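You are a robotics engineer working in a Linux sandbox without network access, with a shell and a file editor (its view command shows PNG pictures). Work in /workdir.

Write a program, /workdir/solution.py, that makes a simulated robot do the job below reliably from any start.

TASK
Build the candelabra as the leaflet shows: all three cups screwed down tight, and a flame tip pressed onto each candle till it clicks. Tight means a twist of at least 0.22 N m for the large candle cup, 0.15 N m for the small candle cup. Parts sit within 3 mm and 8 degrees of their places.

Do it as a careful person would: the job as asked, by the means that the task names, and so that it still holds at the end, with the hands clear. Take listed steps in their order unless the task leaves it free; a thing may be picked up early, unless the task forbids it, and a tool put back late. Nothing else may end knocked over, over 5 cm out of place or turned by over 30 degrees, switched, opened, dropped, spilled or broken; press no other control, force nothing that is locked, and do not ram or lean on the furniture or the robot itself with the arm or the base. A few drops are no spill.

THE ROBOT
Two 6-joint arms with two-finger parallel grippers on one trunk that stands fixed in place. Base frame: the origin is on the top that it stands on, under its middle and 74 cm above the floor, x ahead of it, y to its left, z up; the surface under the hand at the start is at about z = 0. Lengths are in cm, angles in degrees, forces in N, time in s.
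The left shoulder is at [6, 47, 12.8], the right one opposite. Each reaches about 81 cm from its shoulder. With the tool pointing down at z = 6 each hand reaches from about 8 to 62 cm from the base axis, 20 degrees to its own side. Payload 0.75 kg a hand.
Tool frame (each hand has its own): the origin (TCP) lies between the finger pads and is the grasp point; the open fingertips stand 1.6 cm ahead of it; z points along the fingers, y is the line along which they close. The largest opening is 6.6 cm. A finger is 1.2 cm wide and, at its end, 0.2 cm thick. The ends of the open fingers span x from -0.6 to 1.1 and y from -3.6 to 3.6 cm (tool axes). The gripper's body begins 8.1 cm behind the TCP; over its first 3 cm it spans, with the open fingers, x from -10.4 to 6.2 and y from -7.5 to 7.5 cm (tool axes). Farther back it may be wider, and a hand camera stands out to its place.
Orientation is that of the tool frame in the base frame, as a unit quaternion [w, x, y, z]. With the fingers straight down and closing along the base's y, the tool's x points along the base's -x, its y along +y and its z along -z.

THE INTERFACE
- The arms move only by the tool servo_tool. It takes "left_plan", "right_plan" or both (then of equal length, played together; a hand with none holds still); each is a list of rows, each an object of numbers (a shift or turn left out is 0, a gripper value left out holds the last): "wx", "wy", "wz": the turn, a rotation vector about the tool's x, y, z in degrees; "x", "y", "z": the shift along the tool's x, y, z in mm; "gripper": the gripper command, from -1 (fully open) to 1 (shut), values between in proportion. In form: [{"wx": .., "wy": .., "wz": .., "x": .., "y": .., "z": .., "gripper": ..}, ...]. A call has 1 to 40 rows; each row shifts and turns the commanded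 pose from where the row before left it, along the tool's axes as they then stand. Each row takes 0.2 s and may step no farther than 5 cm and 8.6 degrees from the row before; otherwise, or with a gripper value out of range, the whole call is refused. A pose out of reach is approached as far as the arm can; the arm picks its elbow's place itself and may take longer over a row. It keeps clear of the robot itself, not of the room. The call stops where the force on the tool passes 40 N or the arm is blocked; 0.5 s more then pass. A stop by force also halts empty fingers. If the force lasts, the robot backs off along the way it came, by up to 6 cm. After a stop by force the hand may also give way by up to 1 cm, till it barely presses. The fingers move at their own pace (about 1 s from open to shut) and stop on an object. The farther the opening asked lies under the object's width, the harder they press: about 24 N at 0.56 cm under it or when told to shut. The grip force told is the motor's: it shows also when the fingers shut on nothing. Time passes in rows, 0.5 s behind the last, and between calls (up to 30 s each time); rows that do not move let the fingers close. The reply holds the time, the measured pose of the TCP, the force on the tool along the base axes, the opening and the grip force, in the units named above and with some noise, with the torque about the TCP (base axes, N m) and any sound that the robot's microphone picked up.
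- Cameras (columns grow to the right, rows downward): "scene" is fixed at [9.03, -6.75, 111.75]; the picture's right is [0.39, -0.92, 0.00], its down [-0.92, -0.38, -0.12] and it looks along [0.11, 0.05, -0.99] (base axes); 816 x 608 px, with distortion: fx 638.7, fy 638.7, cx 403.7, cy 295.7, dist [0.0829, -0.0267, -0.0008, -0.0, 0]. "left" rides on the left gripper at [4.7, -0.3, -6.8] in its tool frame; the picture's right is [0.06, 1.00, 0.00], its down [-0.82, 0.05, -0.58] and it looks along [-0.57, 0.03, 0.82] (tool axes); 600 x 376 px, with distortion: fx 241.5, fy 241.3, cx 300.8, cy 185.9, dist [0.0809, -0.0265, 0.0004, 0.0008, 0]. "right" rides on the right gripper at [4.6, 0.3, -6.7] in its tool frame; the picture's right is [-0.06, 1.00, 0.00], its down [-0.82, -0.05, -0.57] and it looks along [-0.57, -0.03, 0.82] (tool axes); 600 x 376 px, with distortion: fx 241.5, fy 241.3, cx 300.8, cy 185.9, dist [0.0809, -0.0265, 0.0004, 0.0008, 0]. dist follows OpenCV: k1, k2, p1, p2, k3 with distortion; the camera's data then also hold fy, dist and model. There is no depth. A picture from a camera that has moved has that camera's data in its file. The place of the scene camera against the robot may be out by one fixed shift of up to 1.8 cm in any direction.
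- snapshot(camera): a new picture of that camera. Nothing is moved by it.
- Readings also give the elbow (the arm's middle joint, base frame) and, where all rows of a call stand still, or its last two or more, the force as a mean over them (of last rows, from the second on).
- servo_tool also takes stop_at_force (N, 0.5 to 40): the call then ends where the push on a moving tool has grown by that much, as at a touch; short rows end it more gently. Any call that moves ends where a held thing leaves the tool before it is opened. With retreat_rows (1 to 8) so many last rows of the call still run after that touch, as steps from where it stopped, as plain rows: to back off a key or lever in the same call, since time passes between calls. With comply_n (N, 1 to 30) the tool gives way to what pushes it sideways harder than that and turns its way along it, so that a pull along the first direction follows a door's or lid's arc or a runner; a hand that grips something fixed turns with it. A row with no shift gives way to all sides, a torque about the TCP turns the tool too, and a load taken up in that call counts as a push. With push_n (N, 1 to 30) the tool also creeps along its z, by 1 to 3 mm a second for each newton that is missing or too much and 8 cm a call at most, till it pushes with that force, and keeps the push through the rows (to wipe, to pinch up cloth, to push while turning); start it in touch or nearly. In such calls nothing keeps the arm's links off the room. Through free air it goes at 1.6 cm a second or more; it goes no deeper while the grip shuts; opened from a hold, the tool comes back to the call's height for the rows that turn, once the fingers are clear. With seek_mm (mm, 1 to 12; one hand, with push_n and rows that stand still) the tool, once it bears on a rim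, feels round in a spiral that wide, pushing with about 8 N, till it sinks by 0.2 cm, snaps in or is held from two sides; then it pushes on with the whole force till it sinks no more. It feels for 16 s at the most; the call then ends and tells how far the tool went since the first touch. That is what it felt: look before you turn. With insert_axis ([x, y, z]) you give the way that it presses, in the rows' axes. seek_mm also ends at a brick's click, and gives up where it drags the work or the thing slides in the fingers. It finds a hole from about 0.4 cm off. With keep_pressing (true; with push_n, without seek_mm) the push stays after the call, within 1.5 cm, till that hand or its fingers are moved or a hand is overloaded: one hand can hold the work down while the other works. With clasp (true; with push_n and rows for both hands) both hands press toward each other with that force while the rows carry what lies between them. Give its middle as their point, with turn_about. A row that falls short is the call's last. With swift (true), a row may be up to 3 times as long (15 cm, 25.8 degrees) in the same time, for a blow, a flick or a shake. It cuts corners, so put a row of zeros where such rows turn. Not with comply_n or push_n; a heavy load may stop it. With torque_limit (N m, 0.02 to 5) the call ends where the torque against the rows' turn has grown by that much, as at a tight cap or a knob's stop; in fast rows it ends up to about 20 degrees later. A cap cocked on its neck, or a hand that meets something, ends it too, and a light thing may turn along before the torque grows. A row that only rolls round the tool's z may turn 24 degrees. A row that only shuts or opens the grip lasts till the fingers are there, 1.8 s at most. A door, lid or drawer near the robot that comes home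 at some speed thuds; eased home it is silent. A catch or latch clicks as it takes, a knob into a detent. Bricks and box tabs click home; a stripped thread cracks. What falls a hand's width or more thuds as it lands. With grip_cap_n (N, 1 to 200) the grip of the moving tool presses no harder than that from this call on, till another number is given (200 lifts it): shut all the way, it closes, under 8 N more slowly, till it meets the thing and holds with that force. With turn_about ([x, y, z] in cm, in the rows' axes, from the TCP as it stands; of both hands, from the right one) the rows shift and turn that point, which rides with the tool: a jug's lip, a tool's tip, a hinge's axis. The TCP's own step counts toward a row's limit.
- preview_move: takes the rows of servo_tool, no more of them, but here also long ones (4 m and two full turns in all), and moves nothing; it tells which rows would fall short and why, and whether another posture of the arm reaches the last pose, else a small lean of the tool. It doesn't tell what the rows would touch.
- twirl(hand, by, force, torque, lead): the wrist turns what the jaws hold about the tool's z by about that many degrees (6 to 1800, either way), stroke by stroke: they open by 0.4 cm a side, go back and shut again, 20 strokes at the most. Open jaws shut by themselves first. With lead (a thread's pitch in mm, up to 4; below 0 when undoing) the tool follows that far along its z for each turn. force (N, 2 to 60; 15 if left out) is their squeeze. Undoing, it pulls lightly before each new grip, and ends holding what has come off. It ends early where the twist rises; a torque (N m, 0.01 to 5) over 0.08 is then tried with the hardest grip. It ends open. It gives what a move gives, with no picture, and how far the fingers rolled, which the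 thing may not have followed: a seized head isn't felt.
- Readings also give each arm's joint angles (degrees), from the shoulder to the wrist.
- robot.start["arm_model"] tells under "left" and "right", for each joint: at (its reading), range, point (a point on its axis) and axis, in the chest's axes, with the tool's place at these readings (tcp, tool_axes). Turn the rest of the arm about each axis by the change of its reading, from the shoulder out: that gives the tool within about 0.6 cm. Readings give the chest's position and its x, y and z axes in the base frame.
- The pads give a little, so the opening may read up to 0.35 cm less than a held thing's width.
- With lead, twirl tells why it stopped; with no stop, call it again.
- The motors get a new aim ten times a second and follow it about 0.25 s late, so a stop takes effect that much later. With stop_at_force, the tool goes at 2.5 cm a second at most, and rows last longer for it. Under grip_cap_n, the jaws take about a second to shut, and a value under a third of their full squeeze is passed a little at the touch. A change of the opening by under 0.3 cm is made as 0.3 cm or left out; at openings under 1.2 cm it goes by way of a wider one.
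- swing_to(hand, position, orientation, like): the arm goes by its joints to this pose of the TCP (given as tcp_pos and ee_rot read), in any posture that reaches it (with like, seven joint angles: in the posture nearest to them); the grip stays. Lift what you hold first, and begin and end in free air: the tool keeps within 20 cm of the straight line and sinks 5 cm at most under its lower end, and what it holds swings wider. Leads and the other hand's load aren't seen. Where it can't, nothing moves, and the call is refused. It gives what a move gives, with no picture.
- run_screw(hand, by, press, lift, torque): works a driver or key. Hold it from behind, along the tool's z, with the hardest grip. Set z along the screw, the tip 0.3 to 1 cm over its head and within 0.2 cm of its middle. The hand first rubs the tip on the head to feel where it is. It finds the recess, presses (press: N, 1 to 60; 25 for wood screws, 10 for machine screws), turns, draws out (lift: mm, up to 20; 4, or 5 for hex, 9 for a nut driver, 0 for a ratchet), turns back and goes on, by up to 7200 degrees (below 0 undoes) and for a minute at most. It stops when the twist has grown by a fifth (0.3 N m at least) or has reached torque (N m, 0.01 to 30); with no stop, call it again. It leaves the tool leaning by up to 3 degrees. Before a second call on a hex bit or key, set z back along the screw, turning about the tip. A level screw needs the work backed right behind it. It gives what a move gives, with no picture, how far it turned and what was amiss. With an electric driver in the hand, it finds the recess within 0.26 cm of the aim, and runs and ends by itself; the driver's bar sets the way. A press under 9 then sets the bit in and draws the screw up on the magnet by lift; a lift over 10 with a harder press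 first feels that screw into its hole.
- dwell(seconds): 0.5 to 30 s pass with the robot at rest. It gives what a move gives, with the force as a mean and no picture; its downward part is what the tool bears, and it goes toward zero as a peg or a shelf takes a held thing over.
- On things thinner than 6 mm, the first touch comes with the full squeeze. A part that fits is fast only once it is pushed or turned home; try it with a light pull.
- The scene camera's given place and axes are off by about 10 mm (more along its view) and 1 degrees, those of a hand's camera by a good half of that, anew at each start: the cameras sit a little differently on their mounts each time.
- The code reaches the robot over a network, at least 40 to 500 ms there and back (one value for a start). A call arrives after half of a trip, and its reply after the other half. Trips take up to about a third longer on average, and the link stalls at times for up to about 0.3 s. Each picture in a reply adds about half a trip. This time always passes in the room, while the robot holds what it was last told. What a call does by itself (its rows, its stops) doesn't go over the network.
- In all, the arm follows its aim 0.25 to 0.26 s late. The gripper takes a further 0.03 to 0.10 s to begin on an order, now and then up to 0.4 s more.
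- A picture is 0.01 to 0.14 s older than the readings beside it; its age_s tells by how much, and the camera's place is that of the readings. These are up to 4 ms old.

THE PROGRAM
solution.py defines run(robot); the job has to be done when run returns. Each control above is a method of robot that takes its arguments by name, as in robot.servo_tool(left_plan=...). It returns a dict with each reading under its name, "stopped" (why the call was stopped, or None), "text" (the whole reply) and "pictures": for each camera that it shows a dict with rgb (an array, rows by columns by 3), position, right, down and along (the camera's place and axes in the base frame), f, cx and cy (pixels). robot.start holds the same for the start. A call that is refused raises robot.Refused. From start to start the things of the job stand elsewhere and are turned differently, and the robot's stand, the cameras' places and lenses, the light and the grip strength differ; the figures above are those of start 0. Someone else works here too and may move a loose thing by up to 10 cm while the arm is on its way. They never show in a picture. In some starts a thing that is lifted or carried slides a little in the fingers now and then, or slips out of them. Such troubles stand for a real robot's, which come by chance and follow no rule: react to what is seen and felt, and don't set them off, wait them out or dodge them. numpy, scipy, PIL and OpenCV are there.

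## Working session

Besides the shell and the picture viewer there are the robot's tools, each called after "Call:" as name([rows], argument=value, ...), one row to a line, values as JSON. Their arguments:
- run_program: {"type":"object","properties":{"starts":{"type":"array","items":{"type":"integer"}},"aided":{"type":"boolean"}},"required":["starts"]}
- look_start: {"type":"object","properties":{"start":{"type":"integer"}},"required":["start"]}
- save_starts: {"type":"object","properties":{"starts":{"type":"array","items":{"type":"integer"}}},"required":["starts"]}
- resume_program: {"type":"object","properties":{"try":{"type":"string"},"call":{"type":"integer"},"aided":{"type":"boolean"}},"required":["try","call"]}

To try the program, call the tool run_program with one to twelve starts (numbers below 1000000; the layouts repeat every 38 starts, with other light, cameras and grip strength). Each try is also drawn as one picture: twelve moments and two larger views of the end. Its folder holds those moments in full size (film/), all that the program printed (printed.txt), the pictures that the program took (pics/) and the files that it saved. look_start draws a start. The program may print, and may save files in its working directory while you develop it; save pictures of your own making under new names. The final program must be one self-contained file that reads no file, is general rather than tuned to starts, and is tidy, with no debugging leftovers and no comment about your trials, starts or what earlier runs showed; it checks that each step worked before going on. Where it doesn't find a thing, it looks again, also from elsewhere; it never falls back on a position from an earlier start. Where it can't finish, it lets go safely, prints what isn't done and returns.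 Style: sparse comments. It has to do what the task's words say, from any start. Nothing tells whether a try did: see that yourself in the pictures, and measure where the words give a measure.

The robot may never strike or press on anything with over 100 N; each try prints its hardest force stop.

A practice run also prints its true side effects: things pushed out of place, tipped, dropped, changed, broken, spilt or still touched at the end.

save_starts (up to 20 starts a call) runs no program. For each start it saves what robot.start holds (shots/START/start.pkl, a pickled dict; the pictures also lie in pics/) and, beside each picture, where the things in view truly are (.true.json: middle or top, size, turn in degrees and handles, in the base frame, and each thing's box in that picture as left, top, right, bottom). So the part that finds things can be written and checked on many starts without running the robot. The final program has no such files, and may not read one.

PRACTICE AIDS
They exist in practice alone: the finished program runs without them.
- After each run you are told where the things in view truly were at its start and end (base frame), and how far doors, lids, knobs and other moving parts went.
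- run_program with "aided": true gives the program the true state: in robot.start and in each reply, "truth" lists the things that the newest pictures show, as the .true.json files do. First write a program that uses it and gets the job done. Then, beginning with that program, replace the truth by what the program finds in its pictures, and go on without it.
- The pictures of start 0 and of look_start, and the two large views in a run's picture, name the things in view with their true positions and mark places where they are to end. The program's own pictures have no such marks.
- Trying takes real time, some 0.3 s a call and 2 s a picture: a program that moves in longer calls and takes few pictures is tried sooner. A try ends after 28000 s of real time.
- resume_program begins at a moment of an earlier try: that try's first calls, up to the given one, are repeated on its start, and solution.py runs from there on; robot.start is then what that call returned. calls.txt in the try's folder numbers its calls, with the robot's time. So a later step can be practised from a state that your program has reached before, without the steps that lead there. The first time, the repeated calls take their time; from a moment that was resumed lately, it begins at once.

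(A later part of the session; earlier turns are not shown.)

```bash
cd /workdir && cat src/k_fetch.py src/j_skills.py
```

```text
# ---------------------------------------------------------------- bringing parts within reach, and finding them again

SPOTS = corners(range(10, 46, 2), range(-40, 40, 2), [0])


def laid(kind, spot, attitudes, spins=SPINS):
    """Poses of a part on the table at a spot, in these attitudes."""
    centred = [placed(T, 0) @ shift(-CENTRES[kind]) for T in attitudes]
    return [shift(spot - Z * apply(T, CLOUDS[kind])[:, 2].min()) @ spin @ T for T in centred for spin in spins]


def resting(kind, spot):
    """The ways in which a part may be left at a spot on the table."""
    if kind == 'arm':
        return laid(kind, spot, LYING, SPINS[::2])
    return laid(kind, spot, [np.eye(4)])


def footprint(site):
    """The table under the finished candelabra."""
    return apply(site, np.vstack([ring(6, 0, 1), ring(3, 0, 1), ring(2.5, 0, 1) + 8 * X, ring(2.5, 0, 1) - 8 * X, 0 * Z]))


def cheapest(choosers, pose, seat, limit=25.0):
    plan = None
    for chooser in choosers:
        if chooser.style in seat.styles:
            plan = chooser.best(pose, seat, plan.cost if plan else limit) or plan
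    return plan


class Fetcher(Hands):
    def choosers(self, part):
        points, styles = self.obstacles(part), [part.kind] + ['bend'] * (part.kind == 'arm')
        return [Chooser(arm, part.kind, style, points, self.failed) for style in styles for arm in self.arms]

    def free_spots(self, part, near, count):
        """Open places on the table, spread out, the best first."""
        size, taken = np.ptp(CLOUDS[part.kind][:, 0]) / 2, self.obstacles(part)
        if part.kind != 'foot':
            taken = np.vstack([taken, footprint(self.site)])
        room = cKDTree(taken[:, :2]).query(SPOTS[:, :2])[0] - size
        cost, spots = norm(SPOTS - near, axis=1) / 8 + 12 / room.clip(0.1, 8), []
        for spot in SPOTS[cost.argsort()][:(room > 2.5).sum()]:
            if all(norm(spot - other) > 6 for other in spots):
                spots.append(spot)
        return spots[:count]

    def relay(self, part, pose, choosers, seat, limit, tried=()):
        """A plan that takes a part from a pose to a new spot, from where it can be taken to its seat."""
        best = None
        for spot in self.free_spots(part, self.site[:3, 3] * [1, 0, 0], 8):
            poses = resting(part.kind, spot)
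            if any(norm(spot - old) < 3 for old in tried):
                continue
            for group in [[T] for T in poses] if part.kind == 'arm' else [poses]:
                second = cheapest(choosers, group[0], seat, min(limit, 12))
                opener = second and cheapest(choosers, pose, Seat(group), limit - second.cost)
                if opener:
                    best, limit = opener, opener.cost + second.cost
            if best and limit < 9:
                break
        return best

    def fetch(self, parts, seat):
        """Takes one of these parts in a hand that can bring it to the seat."""
        tried = []
        for _ in range(6):
            options = []
            for part in parts:
                choosers = self.choosers(part)
                plan = cheapest(choosers, part.pose, seat)
                options.append((plan.cost if plan else 28 + norm(part.centre - self.site[:3, 3]) / 99, plan, part, choosers))
            for cost, plan, part, choosers in sorted(options, key=first):
                awkward = cost > (12 if tried else 8)
                detour = self.relay(part, part.pose, choosers, seat, cost - 3, tried) if awkward else None
                if not (plan or detour):
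                    detour = self.upending(part, choosers) or self.shifting(part, choosers, seat)
                if detour or plan:
                    break
            else:
                self.make_room(part)
                continue
            note('plan', part, detour or plan, not detour)
            self.take(detour or plan, part)
            self.lift((detour or plan).arm)
            if not detour:
                return plan
            self.set_down(detour)
            parts, tried = [part], tried + [part.centre * [1, 1, 0]]
        raise Trouble(f'the {part.kind} does not come within reach')

    def upending(self, part, choosers):
        """A plan that lays a part that is upside down on its side; a pan then topples upright."""
        best, lean = None, 78 if 'pan' in part.kind else 90
        for spot in self.free_spots(part, part.centre * [1, 1, 0], 6) if part.pose[2, 2] < -0.5 and part.kind != 'arm' else []:
            seat = Seat(laid(part.kind, spot, [turn(Y * lean)]), 4, 1, (130, 135, 140), [0])
            for spin in SPINS:
                if plan := cheapest(choosers, part.pose @ spin, seat, best.cost if best else 25):
                    best, plan.grip, plan.pose = plan, spin @ plan.grip, plan.pose @ inv(spin)
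        return best

    def shifting(self, part, choosers, seat):
        """A plan that moves a part, lying as it does, to where it can be got further."""
        tilts = TILTS + (90, 100, 115, 125, 140) if part.pose[2, 2] > -0.5 else (150, 165, 180)
        for spot in self.free_spots(part, np.array([28, 0, 0]), 6):
            for T in laid(part.kind, spot, [part.pose], SPINS[::3]):
                plan = cheapest(choosers, part.pose, Seat([T], tilts=tilts))
                if plan and (T[2, 2] < -0.5 or cheapest(choosers, T, seat, 10) or self.relay(part, T, choosers, seat, 12)):
                    return plan
        return None

    def make_room(self, part):
        """Moves the nearest loose thing away from a part that the fingers cannot get round."""
        self.focus = apply(part.pose, GRIPS[part.kind].point)
        others = self.near(self.focus, GRIPS[part.kind].width / 2 + 7, part, *self.work)
        if not others:
            self.parts.remove(part)
            raise Trouble(f'neither hand can take the {part.kind} to its place')
        self.put_aside(min(others, key=lambda other: norm(other.centre - self.focus)))

    def set_down(self, plan):
        arm, part = plan.arm, plan.arm.held
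        self.focus = plan.pose[:3, 3]
        self.go(arm, arm.posture(shift((3 + plan.fall) * Z) @ plan.pose @ inv(arm.hold), plan.put))
        self.check_hold(arm)
        if arm.laden:
            plan.pose = placed(plan.pose, (arm.pose @ arm.hold)[:3, 3] * [1, 1, 0])
        self.lower(arm, shift(plan.fall * Z) @ plan.pose, (2.2, 1.5, 1, 0.6, 0.3, 0.1, -0.1, -0.3), 0.5, 0.25)
        part.lay(placed(plan.pose, [*(arm.pose @ arm.hold)[:2, 3], plan.pose[2, 3]]))
        self.release(arm)
        self.resight(arm, part, False)

    def put_aside(self, part, arm=None):
        """Moves a part, from the table or from this arm's hand, to a free spot."""
        choosers = [c for c in self.choosers(part) if arm is None or (c.arm, c.style) == (arm, part.style)]
        pose = arm.pose @ arm.hold if arm else part.pose
        spots = self.free_spots(part, pose[:3, 3] * [1, 1, 0], 12)
        for poses in [resting(part.kind, spot) for spot in spots] + [laid(part.kind, spot, [part.pose]) for spot in spots]:
            plan = cheapest(choosers, pose, Seat(poses, 4, 1, grips=arm and [(0, inv(arm.hold))]), 14)
            if plan:
                note('plan', part, plan, 'aside')
                if arm is None:
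                    self.take(plan, part)
                    self.lift(plan.arm)
                return self.set_down(plan)
        raise Trouble(f'there is no free spot for the {part.kind}')

    def review(self, sights):
        if self.work and best_views(sights, self.work[0].centre):
            with contextlib.suppress(Trouble):
                self.locate(sights, 11)
        self.revise(sights, True)

    def search(self, kind=None):
        """Looks the table over, from where the trouble was outward, till nothing of this kind is missing."""
        sights = []
        for arm in self.arms[::1 if self.focus[1] > 0 else -1]:
            self.rest(self.other(arm))
            arm.grip(WIDEST)
            space = self.space(arm)
            stations = [q for q in (station(arm, *view) for view in SURVEY) if space.room(q) > 2.5]
            stations.sort(key=lambda q: -self.prospect(arm.imagine(arm.frame(q))))
            for group in (stations[:3], self.lookouts(arm), stations[3:]):
                for q in group:
                    self.go(arm, q)
                    sights.append(self.look(arm))
                self.review(sights)
                if not any(kind in (None, other) for other in self.missing()):
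                    return

    def lookouts(self, arm):
        """Postures that show the table round the foot, where the stations' view is blocked."""
        for point in self.work[0].pose[:3, 3] + ring(9, 1, 10) if self.work else []:
            with contextlib.suppress(Trouble):
                yield self.vantage(arm, point + ring(3.5, 0, 3), margin=6, slant=30)

    def prospect(self, view):
        """How well a view shows the table round the trouble."""
        patch = self.focus * [1, 1, 0] + np.vstack([ring(2, 0, 2), ring(8, 0, 5)])
        return view.sees(patch).mean() / norm(view.pose[:3, 3] - patch.mean(0))
# ---------------------------------------------------------------- looking at, taking and holding parts

VIEWS = [pointing(heading, tilt, roll) @ shift(-far * Z) for heading in range(0, 360, 20) for tilt in (0, 15, 30, 45, 60, 75)
         for roll in (0, 60, 120, -120, -60) for far in (6, 10, 15, 21)]
WAIST = 12
SLIDES = corners(np.linspace(-0.8, 0.8, 41), [0], np.linspace(-0.8, 0.8, 41)).reshape(41, 41, 3)


def level(T):
    """The link that carries the candelabra at its waist, set upright on the table."""
    return shift((*T[:2, 3], WAIST)) @ turn(Z * bearing(T[:, 0]))


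class Hands(Bench):
    def vantage(self, arm, patch, avoid=(), unlike=None, margin=2.0, slant=55):
        """A posture with a clear, slanting view of some points, and with another bearing than the eye unlike."""
        point, space = patch.mean(0), self.space(arm, *avoid)
        blockers = [part.body(0) for part in self.near(point, 10)] + self.other(arm).bodies()
        options, best = [], (np.inf, None)
        for T in shift(point) @ VIEWS:
            ray = (T @ arm.mount.T)[:3, 3] - point
            cost = ((between(ray, Z) - slant) / 15) ** 2 + norm(ray) / 4
            if unlike is not None:
                cost += 6 * np.cos(np.radians(bearing(ray) - bearing(unlike - point))) ** 2
            options += [(cost + strain(q) + 3 * (q[4] < 0) + abs(q - arm.joints).sum() / 100, T, q) for q in arm.solutions(T)]
        for cost, T, q in sorted(options, key=first):
            if cost > best[0]:
                break
            if space.room(q) > margin:
                best = min(best, (cost + 12 * (1 - arm.imagine(T, blockers).sees(patch).mean()), q), key=first)
        if best[1] is None:
            raise Trouble(f'the {arm.name} hand finds no place to look from')
        return best[1]

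    def resight(self, arm, part, steady=True):
        """Looks at a part before taking it. Returns its pose as this arm will meet it."""
        sight, before, expected = self.look(arm), part.pose, part.centre
        if part in self.work:
            self.gauge(arm, [sight], expected)
            return part.pose
        slack, others = sight.hand[-1], self.near(expected, 8, part)

        def fitted(pose, reaches):
            part.lay(pose, steady)
            slack.T = slack.prior
            with spreads([slack], 2):
                return settle(part, [sight], reaches, others), part.chain, slack.T

        fits = [fitted(before, CLOSE)]
        if 0.1 < fits[0][0] < 0.65:
            rough, body, slack.T = part.pose, part.body(), slack.prior
            slides = sight.showing([body]).scan(body, SLIDES[..., [0, 2, 1]], 4)
            fits += [fitted(shift(slide) @ rough, CLOSE[5:]) for slide in slides]
        score, part.chain, slack.T = max(fits, key=first)
        note('resight', part.kind, score, sight, part)
        if score < 0.45:
            self.parts.remove(part)
            raise Trouble(f'the {part.kind} is not where it was')
        felt = resolve(sight.hand[:-1])[0] @ inv(resolve(sight.hand)[0]) @ part.pose
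        part.ground()
        if norm(part.centre - expected) > 1.2:
            raise Trouble(f'the {part.kind} has moved')
        return felt

    def take(self, plan, part):
        arm = plan.arm
        self.focus, part.style = part.centre, plan.style
        self.rest(self.other(arm))
        arm.grip(WIDEST)
        self.go(arm, arm.posture(part.pose @ plan.grip @ shift(-STANDOFF * Z), plan.pick))
        arm.way_out = [arm.pose]
        for distances in ((4.5, 3), (2, 1.2, 0.6, 0.2, 0, 0, 0)):
            goal = self.resight(arm, part) @ plan.grip
            arm.grip(gape(plan.style))
            left = arm.creep(goal, goal[:3, 2], distances, Z, free=0, give=0.8)
        self.failed.append(goal)
        note('reached', left, arm.error(goal))
        if left > 0.5:
            raise Trouble(f'the fingers do not get round the {part.kind}')
        arm.grip(0)
        if not arm.holds(part):
            raise Trouble(f'the fingers missed the {part.kind}')
        arm.held, arm.hold, arm.way_out = part, shift(left * Z) @ inv(plan.grip), []
        self.failed.pop()

    def lift(self, arm):
        arm.creep(shift(4 * Z) @ arm.pose, Z, (3.7, 3.3, 2.7, 1.5, 0))
        self.check_hold(arm)

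    def check_hold(self, arm, sight=None):
        """Measures how the part sits in the fingers; it may have slid, or swung about their line of closing."""
        sight, shapes, axes, fits = sight or self.look(arm), SHAPES[arm.held.kind], arm.pose[:3, :3], []
        body = Body(shapes, sight.hand + [arm.hold])
        slides = sight.showing([body]).scan(body, SLIDES @ axes.T, 4) @ axes
        trials = [(slide, 1, CLOSE[4:], 0.05 * norm(slide)) for slide in [0 * Z, *slides]]
        trials += [(0 * Z, swing, (25, 20, 16) + CLOSE, doubt) for swing, doubt in ((1, 0.04), (20, 0.06))]
        for slide, swing, reaches, doubt in trials:
            links = arm.hold_links(swing)
            links[0].T = links[0].T @ shift(slide)
            view = sight.showing([Body(shapes, sight.hand + links)])
            fits.append((Fit([view], reaches).score() - doubt, resolve(links)[0]))
            note('hold', arm, fits[-1][0], view, twist(inv(links[0].prior) @ links[0].T), swing)
        score, arm.hold = max(fits, key=first)
        if not arm.holds(arm.held) or score < 0.3:
            raise Trouble(f'the {arm.held.kind} slipped in the fingers')

    def viewpoints(self, arm, hover, point):
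        """Two tool poses near hover from which the camera sees a point past the part that it holds."""
        space, patch, options = self.space(arm), point + ring(0.7, 0, 0.8), []
        for offset in np.vstack([ring(2, 0, 1.5), ring(3.5, 0.5, 2.3), ring(5, 1, 2.6)]):
            T = shift(offset) @ hover
            view, q = arm.imagine(T), nearest(arm.solutions(T), arm.joints)
            if q is not None and abs(q - arm.joints).max() < 40 and min(space.gaps(T)) > 0.7:
                seen = view.sees(patch) & view.inside(view.project(patch), 25)
                options.append((seen.mean() - 0.03 * norm(offset) - 0.1 * strain(q), T, point - view.pose[:3, 3]))
        pairs = [(a[0] + b[0] + min(between(a[2], b[2]), 25) / 25, a[1], b[1]) for a, b in itertools.combinations(options, 2)]
        for _, A, B in sorted(pairs, key=first)[::-1]:
            if all(min(space.gaps(blend(P, Q, t))) > 0.6 for P, Q in ((hover, A), (A, B), (B, hover)) for t in (0.33, 0.67)):
                return A, B
        return [hover]

    def gauge(self, arm, sights, point, doubtful=None):
        """Fits the work, and the part held, to some sights, as this arm meets them. Tells how well each part shows."""
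        work = {part: part.body() for part in self.standing() if part in self.work}
        links, views = arm.hold_links(1) if arm.held else [], []
        footing = self.work[0].chain[0]
        footing.prior = level(footing.T)
        for sight in sights:
            hand, reach = (sight.hand, 3) if sight.arm is arm else (sights[0].hand, 99)
            held = [Body(SHAPES[arm.held.kind], hand + links, reach=reach)] if links else []
            views.append(sight.showing([*work.values(), *held]))
        with spreads([s.hand[-1] for s in sights], 3), spreads([s.hand[-1] for s in sights if s.arm is arm], 0.03):
            fit = Fit(views, CLOSE)
        note('gauge', arm, fit, views, self.work[0], point, links, work)
        if fit.score(*(work[part] for part in self.near(point, 5, doubtful) if part in work)) < 0.3:
            footing.T = level(self.site)
            raise Trouble('the candelabra is not where it was')
        if links:
            arm.hold = resolve(links)[0]
        self.site = shift(-WAIST * Z) @ level(footing.T)
        return {part: fit.score(body) for part, body in work.items()}

    def locate(self, sights, reach):
        """Finds the candelabra anew after it may have slid by up to reach, and spun."""
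        footing = self.work[0].chain[0]

        def skin(parts):
            return [thinned(apply(inv(footing.T) @ part.pose, SKINS[part.kind]), 1.0) for part in parts if part.kind in SKINS]

        def vote(points, moves, known):
            poses = np.array([shift(v) @ level(footing.T) @ turn(Z * angle) for v, angle in moves])
            cloud = np.einsum('nij,mj->nmi', poses[:, :3, :3], np.vstack(points)) + poses[:, None, :3, 3]
            worth = sum(sample(brass_votes(sight, known), sight.project(cloud)).mean(1) for sight in sights)
            footing.T = poses[(worth - [0.01 * norm(v) + 0.003 * abs(angle) for v, angle in moves]).argmax()]

        column = [ring(5.8, 0.6 - WAIST, 1), ring(3.5, 1.8 - WAIST, 1.5), *skin(self.work[:7])]
        for span, step in ((reach, 1), (0.75, 0.25)):
            vote(column, [(v, 0) for v in corners(*[np.arange(-span, span + 0.1, step)] * 2, [0])], self.loose())
        if len(self.work) > 7:
            vote(skin(self.work[7:]), [(0 * Z, angle) for angle in range(-40, 41, 2)], self.loose() + self.work[:7])
        sights = best_views(sights, footing.T[:3, 3] - 4 * Z, 3) or sights
        self.gauge(sights[0].arm, sights, footing.T[:3, 3])
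        if 3 < len(self.work) <= 7:
            footing.T = footing.T @ turn(Z * socket_bearing(self.work[3].pose, sights))
            self.gauge(sights[0].arm, sights, footing.T[:3, 3])

    def overlook(self, arm):
        """Looks at the whole candelabra."""
        hub = self.work[3].pose
        patch = np.vstack([corners((-SOCKET, SOCKET), (-0.3, 0.3), [2.9]), ring(4, -7.5, 6), corners((-8, 8), [0], [7.5])])
        self.go(arm, self.vantage(arm, apply(hub, patch), margin=3.5))
        arm.grip(WIDEST)
        self.locate([self.look(arm)], 3)

    def lower(self, arm, target, heights, free, give=0.3, leak=0.0):
        """Lowers the held part toward a pose, through these heights over it. Returns the height reached."""
        return arm.creep(target @ inv(arm.hold), -Z, heights, arm.hold[:3, 3], free, give, leak=leak)

    def release(self, arm, back=4.0):
        arm.grip(gape(arm.held.style, 1.0))
        arm.held, arm.way_out = None, []
        goal = arm.pose @ shift(-back * Z)
        arm.creep(goal, -goal[:3, 2], np.linspace(back, 0, 5)[1:])
```

```bash
cd /workdir && cat src/i_grasp.py src/h_bench.py
```

```text
# ---------------------------------------------------------------- choosing how to hold a part

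# Per style of grip: the point between the pads, the width there, how far the fingertips pass it, their best tilt from
# the axis there, the headings that they may tilt to, and that axis. A candle arm can also be moved about by its bend.
Grip = collections.namedtuple('Grip', 'point width depth tilt headings axes', defaults=[range(0, 360, 15), np.eye(4)])
GRIPS = {'foot': Grip(17 * Z, 0.78, 0.9, 30), 'vase': Grip(2.5 * Z, 3.76, 0.7, 45), 'bead': Grip(1.05 * Z, 3.2, 0.5, 30),
         'hub': Grip(1.6 * Z, 5.4, 0.7, 30), 'upper column': Grip(3.3 * Z, 2.1, 0.7, 30),
         'large pan': Grip(0.78 * Z, 5.8, 0.4, 20), 'small pan': Grip(0.78 * Z, 4.6, 0.4, 20),
         'large cup': Grip(2.4 * Z, 3.3, 0.8, 0), 'small cup': Grip(2.4 * Z, 2.7, 0.8, 0),
         'candle': Grip(3.9 * Z, 2.0, 0.6, 25), 'flame': Grip(1.1 * Z, 1.5, 0.6, 20),
         'arm': Grip(STUD * X + 4.69 * Z, 1.8, 0.4, 60, [*range(64, 125, 15), *range(-124, -63, 15)]),
         'bend': Grip(4.05 * X + 2.95 * Z, 0.76, 0.3, 80, (90, -90), turn(90 * Y))}
TILTS = (0, 15, 25, 35, 45, 55, 65, 80)
SPINS = [turn(Z * angle) for angle in range(0, 360, 15)]
STANDOFF = 6
# Balls round the robot's stands, from which it keeps its hands out: middle and radius.
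GUARDS = np.array([(6, 47, 4.8, 12), (6, -47, 4.8, 12), (0, 0, 4.8, 8)])


@functools.cache
def grasp(style, heading, tilt, roll):
    """The tool's pose in the part's frame."""
    point, width, depth, _, _, axes = GRIPS[style]
    pad = np.array([0.3 * (tilt > 0), 0, 1.6 - (depth if tilt < 40 else min(depth, max(0.3, width / 2 - 0.5)))])
    if tilt > 125 and not point[0]:
        point, pad = Z * min(point[2] + 0.7 * depth, CLOUDS[style][:, 2].max() - 0.15), np.array([0.85 if roll else -0.2, 0, 1.6])
    return shift(point) @ axes @ pointing(heading, tilt, roll) @ shift(-pad)


def gape(style, extra=None):
    return min(WIDEST, GRIPS[style].width + (extra or (1.4 if style == 'arm' else 2.2)))


class Seat:
    """Where a part may go: poses that are all equally good, and from how high it has to come down to them."""

    def __init__(self, poses, rise=3.0, fall=0.0, tilts=TILTS, headings=None, grips=None, styles=GRIPS):
        self.poses, self.rise, self.fall = poses, rise, fall
        self.tilts, self.headings, self.grips, self.styles = tilts, headings, grips, styles


class Plan:
    def __init__(self, cost, chooser, grip, pick, pose, put, fall):
        self.cost, self.arm, self.style = cost, chooser.arm, chooser.style
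        self.grip, self.pick, self.pose, self.put, self.fall = grip, pick, pose, put, fall


class Chooser:
    """Finds the best way for one arm to take a part and bring it to a seat."""

    def __init__(self, arm, kind, style, points, failed):
        self.arm, self.kind, self.style, self.failed, self.memory = arm, kind, style, failed, {}
        self.open = Space(arm, points, gape(style))
        self.narrow = Space(arm, points, gape(style, 1.0))
        self.itself = Space(arm, CLOUDS[kind] + 50 * Z, gape(style))

    def recall(self, method, T, *more, guess=None):
        """A method's answer for a pose, worked out once; or, till then, the guess if one is given."""
        key = (method.__name__, *more, (T.round(2) + 0.0).tobytes())
        if key not in self.memory and guess is None:
            self.memory[key] = method(T, *more)
        return self.memory.get(key, guess)

    def posture(self, T, rise):
        """The strain and the joints for a tool pose, with room to draw back and to rise."""
        options = []
        for q in self.arm.solutions(T) if T[2, 2] < 0.1 else []:
            near = [nearest(self.arm.solutions(P), q) for P in (T @ shift(-STANDOFF * Z), shift(rise * Z) @ T)]
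            if all(p is not None and p[4] * q[4] > 0 and abs(p - q).max() < 45 for p in near):
                leverage = (self.kind == 'foot') * (max(0, 95 - q[2]) / 15) ** 2
                options.append((max(map(strain, near + [q])) + 3 * (q[4] < 0) + (q[3] / 100) ** 2 + leverage, q))
        return min(options, key=first, default=(np.inf, None))

    def crowding(self, space, poses, q):
        least = np.full(2, 9.0)
        for T in poses:
            least = np.minimum(least, space.gaps(T))
            if least[0] < 0.12 or least[1] < 0.6:
                return np.inf
        if space.forearm_gap(q) < 1.5:
            return np.inf
        intrusion = (GUARDS[:, 3] - norm(apply(poses[0], space.extremes)[:, None] - GUARDS[:, :3], axis=2)).max()
        return 0.4 / (least[0] + 0.3) + 1.5 / (least[1] + 0.3) + 4 * max(0, intrusion)

    def fits(self, grip):
        return all(min(self.itself.gaps(shift(50 * Z) @ grip @ shift(-d * Z))) > 0.15 for d in (0, 1.5, 3))

    def taking(self, T):
        poses = [T @ shift(-d * Z) for d in (0, 2, 4, STANDOFF)] + [shift(4 * Z) @ T]
        repeats = sum(norm(twist(inv(T) @ F) * [10, 10, 10, 1, 1, 1]) < 45 for F in self.failed)
        return 3 * repeats + self.crowding(self.open, poses, self.recall(self.posture, T, 4)[1])

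    def putting(self, T, rise, most):
        """The crowding on the way down, and how far the part has to be left to slide by itself."""
        q = self.recall(self.posture, T, rise)[1]
        for fall in np.arange(most % 1, most + 0.1, 1.0):
            low = shift(fall * Z) @ T
            poses = [low @ shift(-d * Z) for d in (0, 2, 4)] + [shift(h * Z) @ T for h in np.arange(fall + 2, rise, 2.5)]
            cost = self.crowding(self.narrow, poses, q)
            if cost < np.inf:
                return cost + 0.6 * fall, fall
        return np.inf, 0

    def best(self, pose, seat, limit=25.0):
        """The best plan from where the part lies; where the seat names grips, it is in the hand already."""
        rise, grips, pairs, style = seat.rise, seat.grips, [], GRIPS[self.style]
        for tilt, grip in grips or [(tilt, grasp(self.style, heading, tilt, roll)) for tilt in seat.tilts
                                    for heading in seat.headings or style.headings for roll in (0, 180)]:
            goals = [goal for goal in seat.poses
                     if self.recall(self.putting, goal @ grip, rise, seat.fall, guess=(0, 0))[0] < limit
                     and self.recall(self.posture, goal @ grip, rise, guess=(0, 0))[0] < limit]
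            if goals and self.recall(self.taking, pose @ grip, guess=0) < limit:
                skew = ((min(tilt, 180 - tilt) - style.tilt) / 25) ** 2 + 3 * (self.style != self.kind)
                cost = 0 if grips else 0.6 * self.recall(self.posture, pose @ grip, 4)[0] + skew
                pairs += [(cost + self.recall(self.posture, goal @ grip, rise)[0], grip, goal) for goal in goals if cost < limit]
        plan = None
        for cost, grip, goal in sorted(pairs, key=first):
            if cost + 0.5 > limit:
                break
            if not grips and self.recall(self.putting, goal @ grip, rise, seat.fall, guess=(0, 0))[0] < limit:
                cost += self.recall(self.taking, pose @ grip) if self.recall(self.fits, grip) else np.inf
            if cost < limit:
                pick, put = self.recall(self.posture, pose @ grip, 4)[1], self.recall(self.posture, goal @ grip, rise)[1]
                extra, fall = self.recall(self.putting, goal @ grip, rise, seat.fall)
                if self.kind == 'foot' and self.arm.span(pose[:3, 3]) > self.arm.radius:
                    extra += 3 * max(0, (self.arm.joints if grips else pick)[1] - put[1])
                if cost + extra < limit:
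                    limit = cost + extra
                    plan = Plan(limit, self, grip, pick, goal, put, fall)
        return plan
# ---------------------------------------------------------------- the bench: what is where

# Where the left hand looks from: x, y, z, heading, tilt. The right hand mirrors it.
SURVEY = [(33, 29, 26, 105, 0), (28, 30, 26, 90, 0), (39, 34, 22, 45, 30), (44, 21, 28, 0, 0), (22, 20, 26, -45, 40),
          (30, 24, 26, -75, 0), (33, 11, 26, -90, 0), (38, 20, 26, -105, 35), (33, 42, 22, -135, 0),
          (42, 54, 22, -120, 0), (28, 21, 26, 165, 15)]
REST = (27, 45, 24, -30, 0)


def pillar(x, y, radius, low, high):
    return np.vstack([ring(radius, z, 1.5) for z in np.arange(low, high, 1.5)]) + [x, y, 0]


STAND = np.vstack([pillar(0, 0, 4.8, 0.5, 12), pillar(0, 0, 3, 12, 65)]
                  + [pillar(6, y, radius, 1, high) for y in (47, -47) for radius, high in ((11, 2), (7.5, 22))])
UNSEEN = np.vstack([corners(range(8, 48, 2), range(-22, 22, 2), [20]), corners(range(53, 70, 2), range(-40, 40, 2), [10, 18, 26])])


def station(arm, x, y, z, heading, tilt):
    return max(arm.solutions(placed(pointing(heading * arm.side, tilt), (x, y * arm.side, z))), key=lambda q: q[4])


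KIT = ['vase', 'bead', 'hub', 'upper column', 'large pan', 'large cup'] + ['arm', 'small pan', 'small cup'] * 2 \
    + ['candle', 'flame'] * 3
GRID_SHAPE = 80, 134
GRID = corners(*map(range, GRID_SHAPE), [0]) - [6, 70, 0]


def find_foot(sights, extra=()):
    large = [spot for sight in sights for spot in brass_spots(sight) if spot.area > 55 and spot.place[0] < 52]
    spots = max(grouped(large, 9), key=len, default=[])
    if len(spots) < 2:
        return None
    foot = Part('foot', shift(np.median([spot.place for spot in spots], 0) * [1, 1, 0]))
    plate = Body(SHAPES['foot'][:1], foot.chain)
    Fit([spot.sight.showing([plate]) for spot in spots] + list(extra), (35, 30, 25, 20, 15, 10, 8, 6, 4))
    return foot


def align(arms, sights):
    """Sets the joints' offsets roughly, so that the brass spots of all sights fall on each other."""
    spots = [spot for sight in sights for spot in brass_spots(sight) if not spot.clipped and spot.area < 35]
    joints = [pair for arm in arms for pair in zip(arm.offsets, AXES)]

    def places(angles):
        for (offset, axis), angle in zip(joints, angles):
            offset.T = turn(axis * angle)
        return np.array([spot.sight.on_plane(spot.middle, 2)[:2] for spot in spots])

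    def cost(angles, blur):
        P = start + np.tensordot(angles, slopes, 1)
        width = scatter[:, None] + scatter + blur ** 2
        density = apart * np.exp(-((P[:, None] - P) ** 2).sum(2) / (2 * width)) / width
        return angles @ angles / 8 - np.log(0.02 + density.sum(1)).sum()

    angles = np.zeros(len(joints))
    start = places(angles)
    slopes = np.array([places(step) - start for step in np.eye(len(joints))])
    scatter = np.array([0.5 * (spot.steep ** -2 - 1) + (spot.far / 100) ** 2 for spot in spots])
    apart = np.array([[a.sight is not b.sight for b in spots] for a in spots])
    for blur in (2.5, 1.5, 0.8, 0.3):
        angles = optimize.minimize(cost, angles, (blur,), tol=0.05).x
    places(angles)


def clutter(sights, parts):
    """How high anything but the parts may stand on each cell of the grid."""
    votes = np.zeros((2, 2, len(GRID)))
    for sight in sights:
        bright, red, blue = tints(sight)
        bare = (blue > -0.2) & (blue < 0.09) & (abs(red) < 0.15) & (bright > -0.6)
        rack = (bright < -0.3) & (bright > -1.8) & (red > 0) & (blue > -0.3) & (blue < 0.45)
        blocked = taken_up(sight, parts)
        for tally, mask, height in zip(votes, (bare, rack), (0, RACK)):
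            rays = GRID + Z * height - sight.pose[:3, 3]
            pixels = sight.project(GRID + Z * height)
            seen = np.flatnonzero(sight.inside(pixels) & (unit(rays) @ sight.pose[:3, 2] > 0.4) & (unit(rays)[:, 2] < -0.4))
            column, row = pixels[seen].round().astype(int).T
            tally[0, seen] += mask[row, column] & ~blocked[row, column]
            tally[1, seen] += ~blocked[row, column]
    (bare, looks), (rack, rack_looks) = votes.reshape(2, 2, *GRID_SHAPE)
    rack = ndimage.binary_opening(rack > 0.6 * rack_looks, np.ones((2, 2)))
    rack = ndimage.binary_closing(rack, np.ones((7, 7)))
    beneath = (cKDTree(np.vstack([p.cloud()[:, :2] for p in parts])).query(GRID[:, :2])[0] < 2).reshape(GRID_SHAPE)
    unknown = (bare <= 0.3 * looks) & ~rack & ~beneath
    bulk = ndimage.binary_closing(ndimage.binary_opening(unknown, np.ones((3, 3))), np.ones((3, 3)))
    slope = np.where((GRID[:, 0] > 46) & (abs(GRID[:, 1]) < 45), 2.5, 0.8)
    return np.maximum(slope * ndimage.distance_transform_edt(bulk).ravel(), RACK * (rack | unknown).ravel())


class Bench:
    """The two arms among the parts."""

    def __init__(self, robot):
        self.link = Link(robot)
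        self.arms = [Arm(self.link, 'left', 1), Arm(self.link, 'right', -1)]
        self.parts, self.work, self.fixed = [], [], np.vstack([STAND, UNSEEN])
        self.site, self.focus, self.failed = np.eye(4), np.zeros(3), []

    def other(self, arm):
        return self.arms[arm is self.arms[0]]

    def standing(self, *skip):
        return [part for part in self.parts if part not in skip and all(part is not arm.held for arm in self.arms)]

    def loose(self, kind=None):
        return [part for part in self.standing(*self.work) if kind in (None, part.kind)]

    def near(self, point, within, *skip):
        return [part for part in self.standing(*skip) if norm(part.cloud() - point, axis=1).min() < within]

    def obstacles(self, *skip):
        return np.vstack([self.fixed] + [part.cloud() for part in self.standing(*skip)])

    def space(self, arm, *avoid):
        return Space(arm, np.vstack([self.obstacles(), self.other(arm).cloud(), *avoid]), load=arm.load())

    def go(self, arm, q):
        space = self.space(arm)
        if not any(all(arm.travel(stop) for stop in space.route(q)) for _ in range(3)):
            raise Trouble(f'the {arm.name} arm does not follow its way')

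    def rest(self, arm):
        q, other = station(arm, *REST), self.other(arm)
        if abs(arm.joints - q).max() > 5:
            try:
                self.go(arm, q)
            except Blocked:
                self.go(other, station(other, *REST))
                self.go(arm, q)

    def look(self, arm):
        sight = arm.look()
        sight.bodies += self.other(arm).bodies()[:2]
        return sight

    def missing(self):
        return list((collections.Counter(KIT + ['foot']) - collections.Counter(p.kind for p in self.parts)).elements())

    def revise(self, sights, fallen):
        """Drops the loose parts that are not where they were, and looks for the missing ones."""
        for part in self.loose():
            views = best_views(sights, part.centre)
            if views and norm(views[0].pose[:3, 3] - part.centre) < 42:
                part.lay(part.pose, False)
                score = settle(part, views, CLOSE[2:], self.near(part.centre, 10, part))
                note('review', part.kind, score, part.centre)
                if score < 0.4:
                    self.parts.remove(part)
        if 'foot' in self.missing():
            self.parts += filter(None, [find_foot(sights)])
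        with spreads([sight.hand[-1] for sight in sights], 2.5):
            found = identify(sights, self.missing(), self.parts, fallen)
        self.parts += found
        for part in self.loose():
            part.ground()
        note('found', [(p.kind, p.centre, between(p.pose[:3, 2], Z)) for p in found], self.missing(), sights, self.parts)

    def tour(self, higher):
        sights = []
        self.rest(self.arms[1])
        for arm in self.arms:
            for view in SURVEY:
                self.go(arm, station(arm, *np.add(view, [0, 0, 1.5 * higher, 0, 0])))
                sights.append(self.look(arm))
            self.rest(arm)
        return sights

    def calibrate(self, sights, strict):
        """Finds the foot and the parts, and with them how the arms and cameras truly stand."""
        grips, links = [], self.arms[0].calibration() + self.arms[1].calibration()
        for var in links:
            var.T = var.prior
        for arm in self.arms:
            own = [sight for sight in sights if sight.arm is arm]
            arm.table = table_colour(own)
            grips.append(finger_sight(arm, own))
            if Fit(grips[-1:], (60, 50, 40, 30, 20, 15, 10, 8, 6, 5, 4, 3, 2, 2)).score() < 0.5:
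                raise Trouble(f'the {arm.name} camera does not show its fingers')
        align(self.arms, sights)
        self.parts = list(filter(None, [find_foot(sights, grips)]))
        if not self.parts:
            raise Trouble('the foot is not to be seen')
        for reaches in ((8, 6, 5, 4, 3, 2), (8, 6, 5, 4, 3, 2), (6, 5, 4, 3, 2, 1.5)):
            fit = bundle(sights, self.parts, grips, reaches)
            note('bundle', fit)
            with spreads(links, 0):
                self.revise(sights, False)
        shares = [hits / most for _, body, hits, most in fit.hits if body.shapes is SHAPES['foot'] and most > 50]
        if strict and min(shares, default=0) < 0.35:
            raise Trouble('the foot is not in the same place in all sights')
        if len(self.missing()) > 3:
            raise Trouble('too many parts are not to be seen')
        for var in links:
            var.spread = np.zeros(6)
        for arm in self.arms:
            arm.adopt_calibration()

    def survey(self):
        for arm in self.arms:
            arm.travel(arm.joints - [0, 9, 0, 0, 0, 0])
        for count in range(3):
            try:
                sights = self.tour(count)
                self.calibrate(sights, count < 2)
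                break
            except Trouble as trouble:
                print(f'Trouble: {trouble}.')
        else:
            raise Trouble('the bench could not be made out')
        heights = clutter(sights, self.parts)
        tops = (GRID + Z * heights[:, None])[heights > 0]
        racks = tops[(tops[:, 2] == RACK) & (abs(tops[:, 0] - 32) < 18) & (abs(tops[:, 1]) < 45)]
        self.fixed = np.vstack([STAND, tops] + [racks + step for step in (X / 2, Y / 2, (X + Y) / 2)])
```

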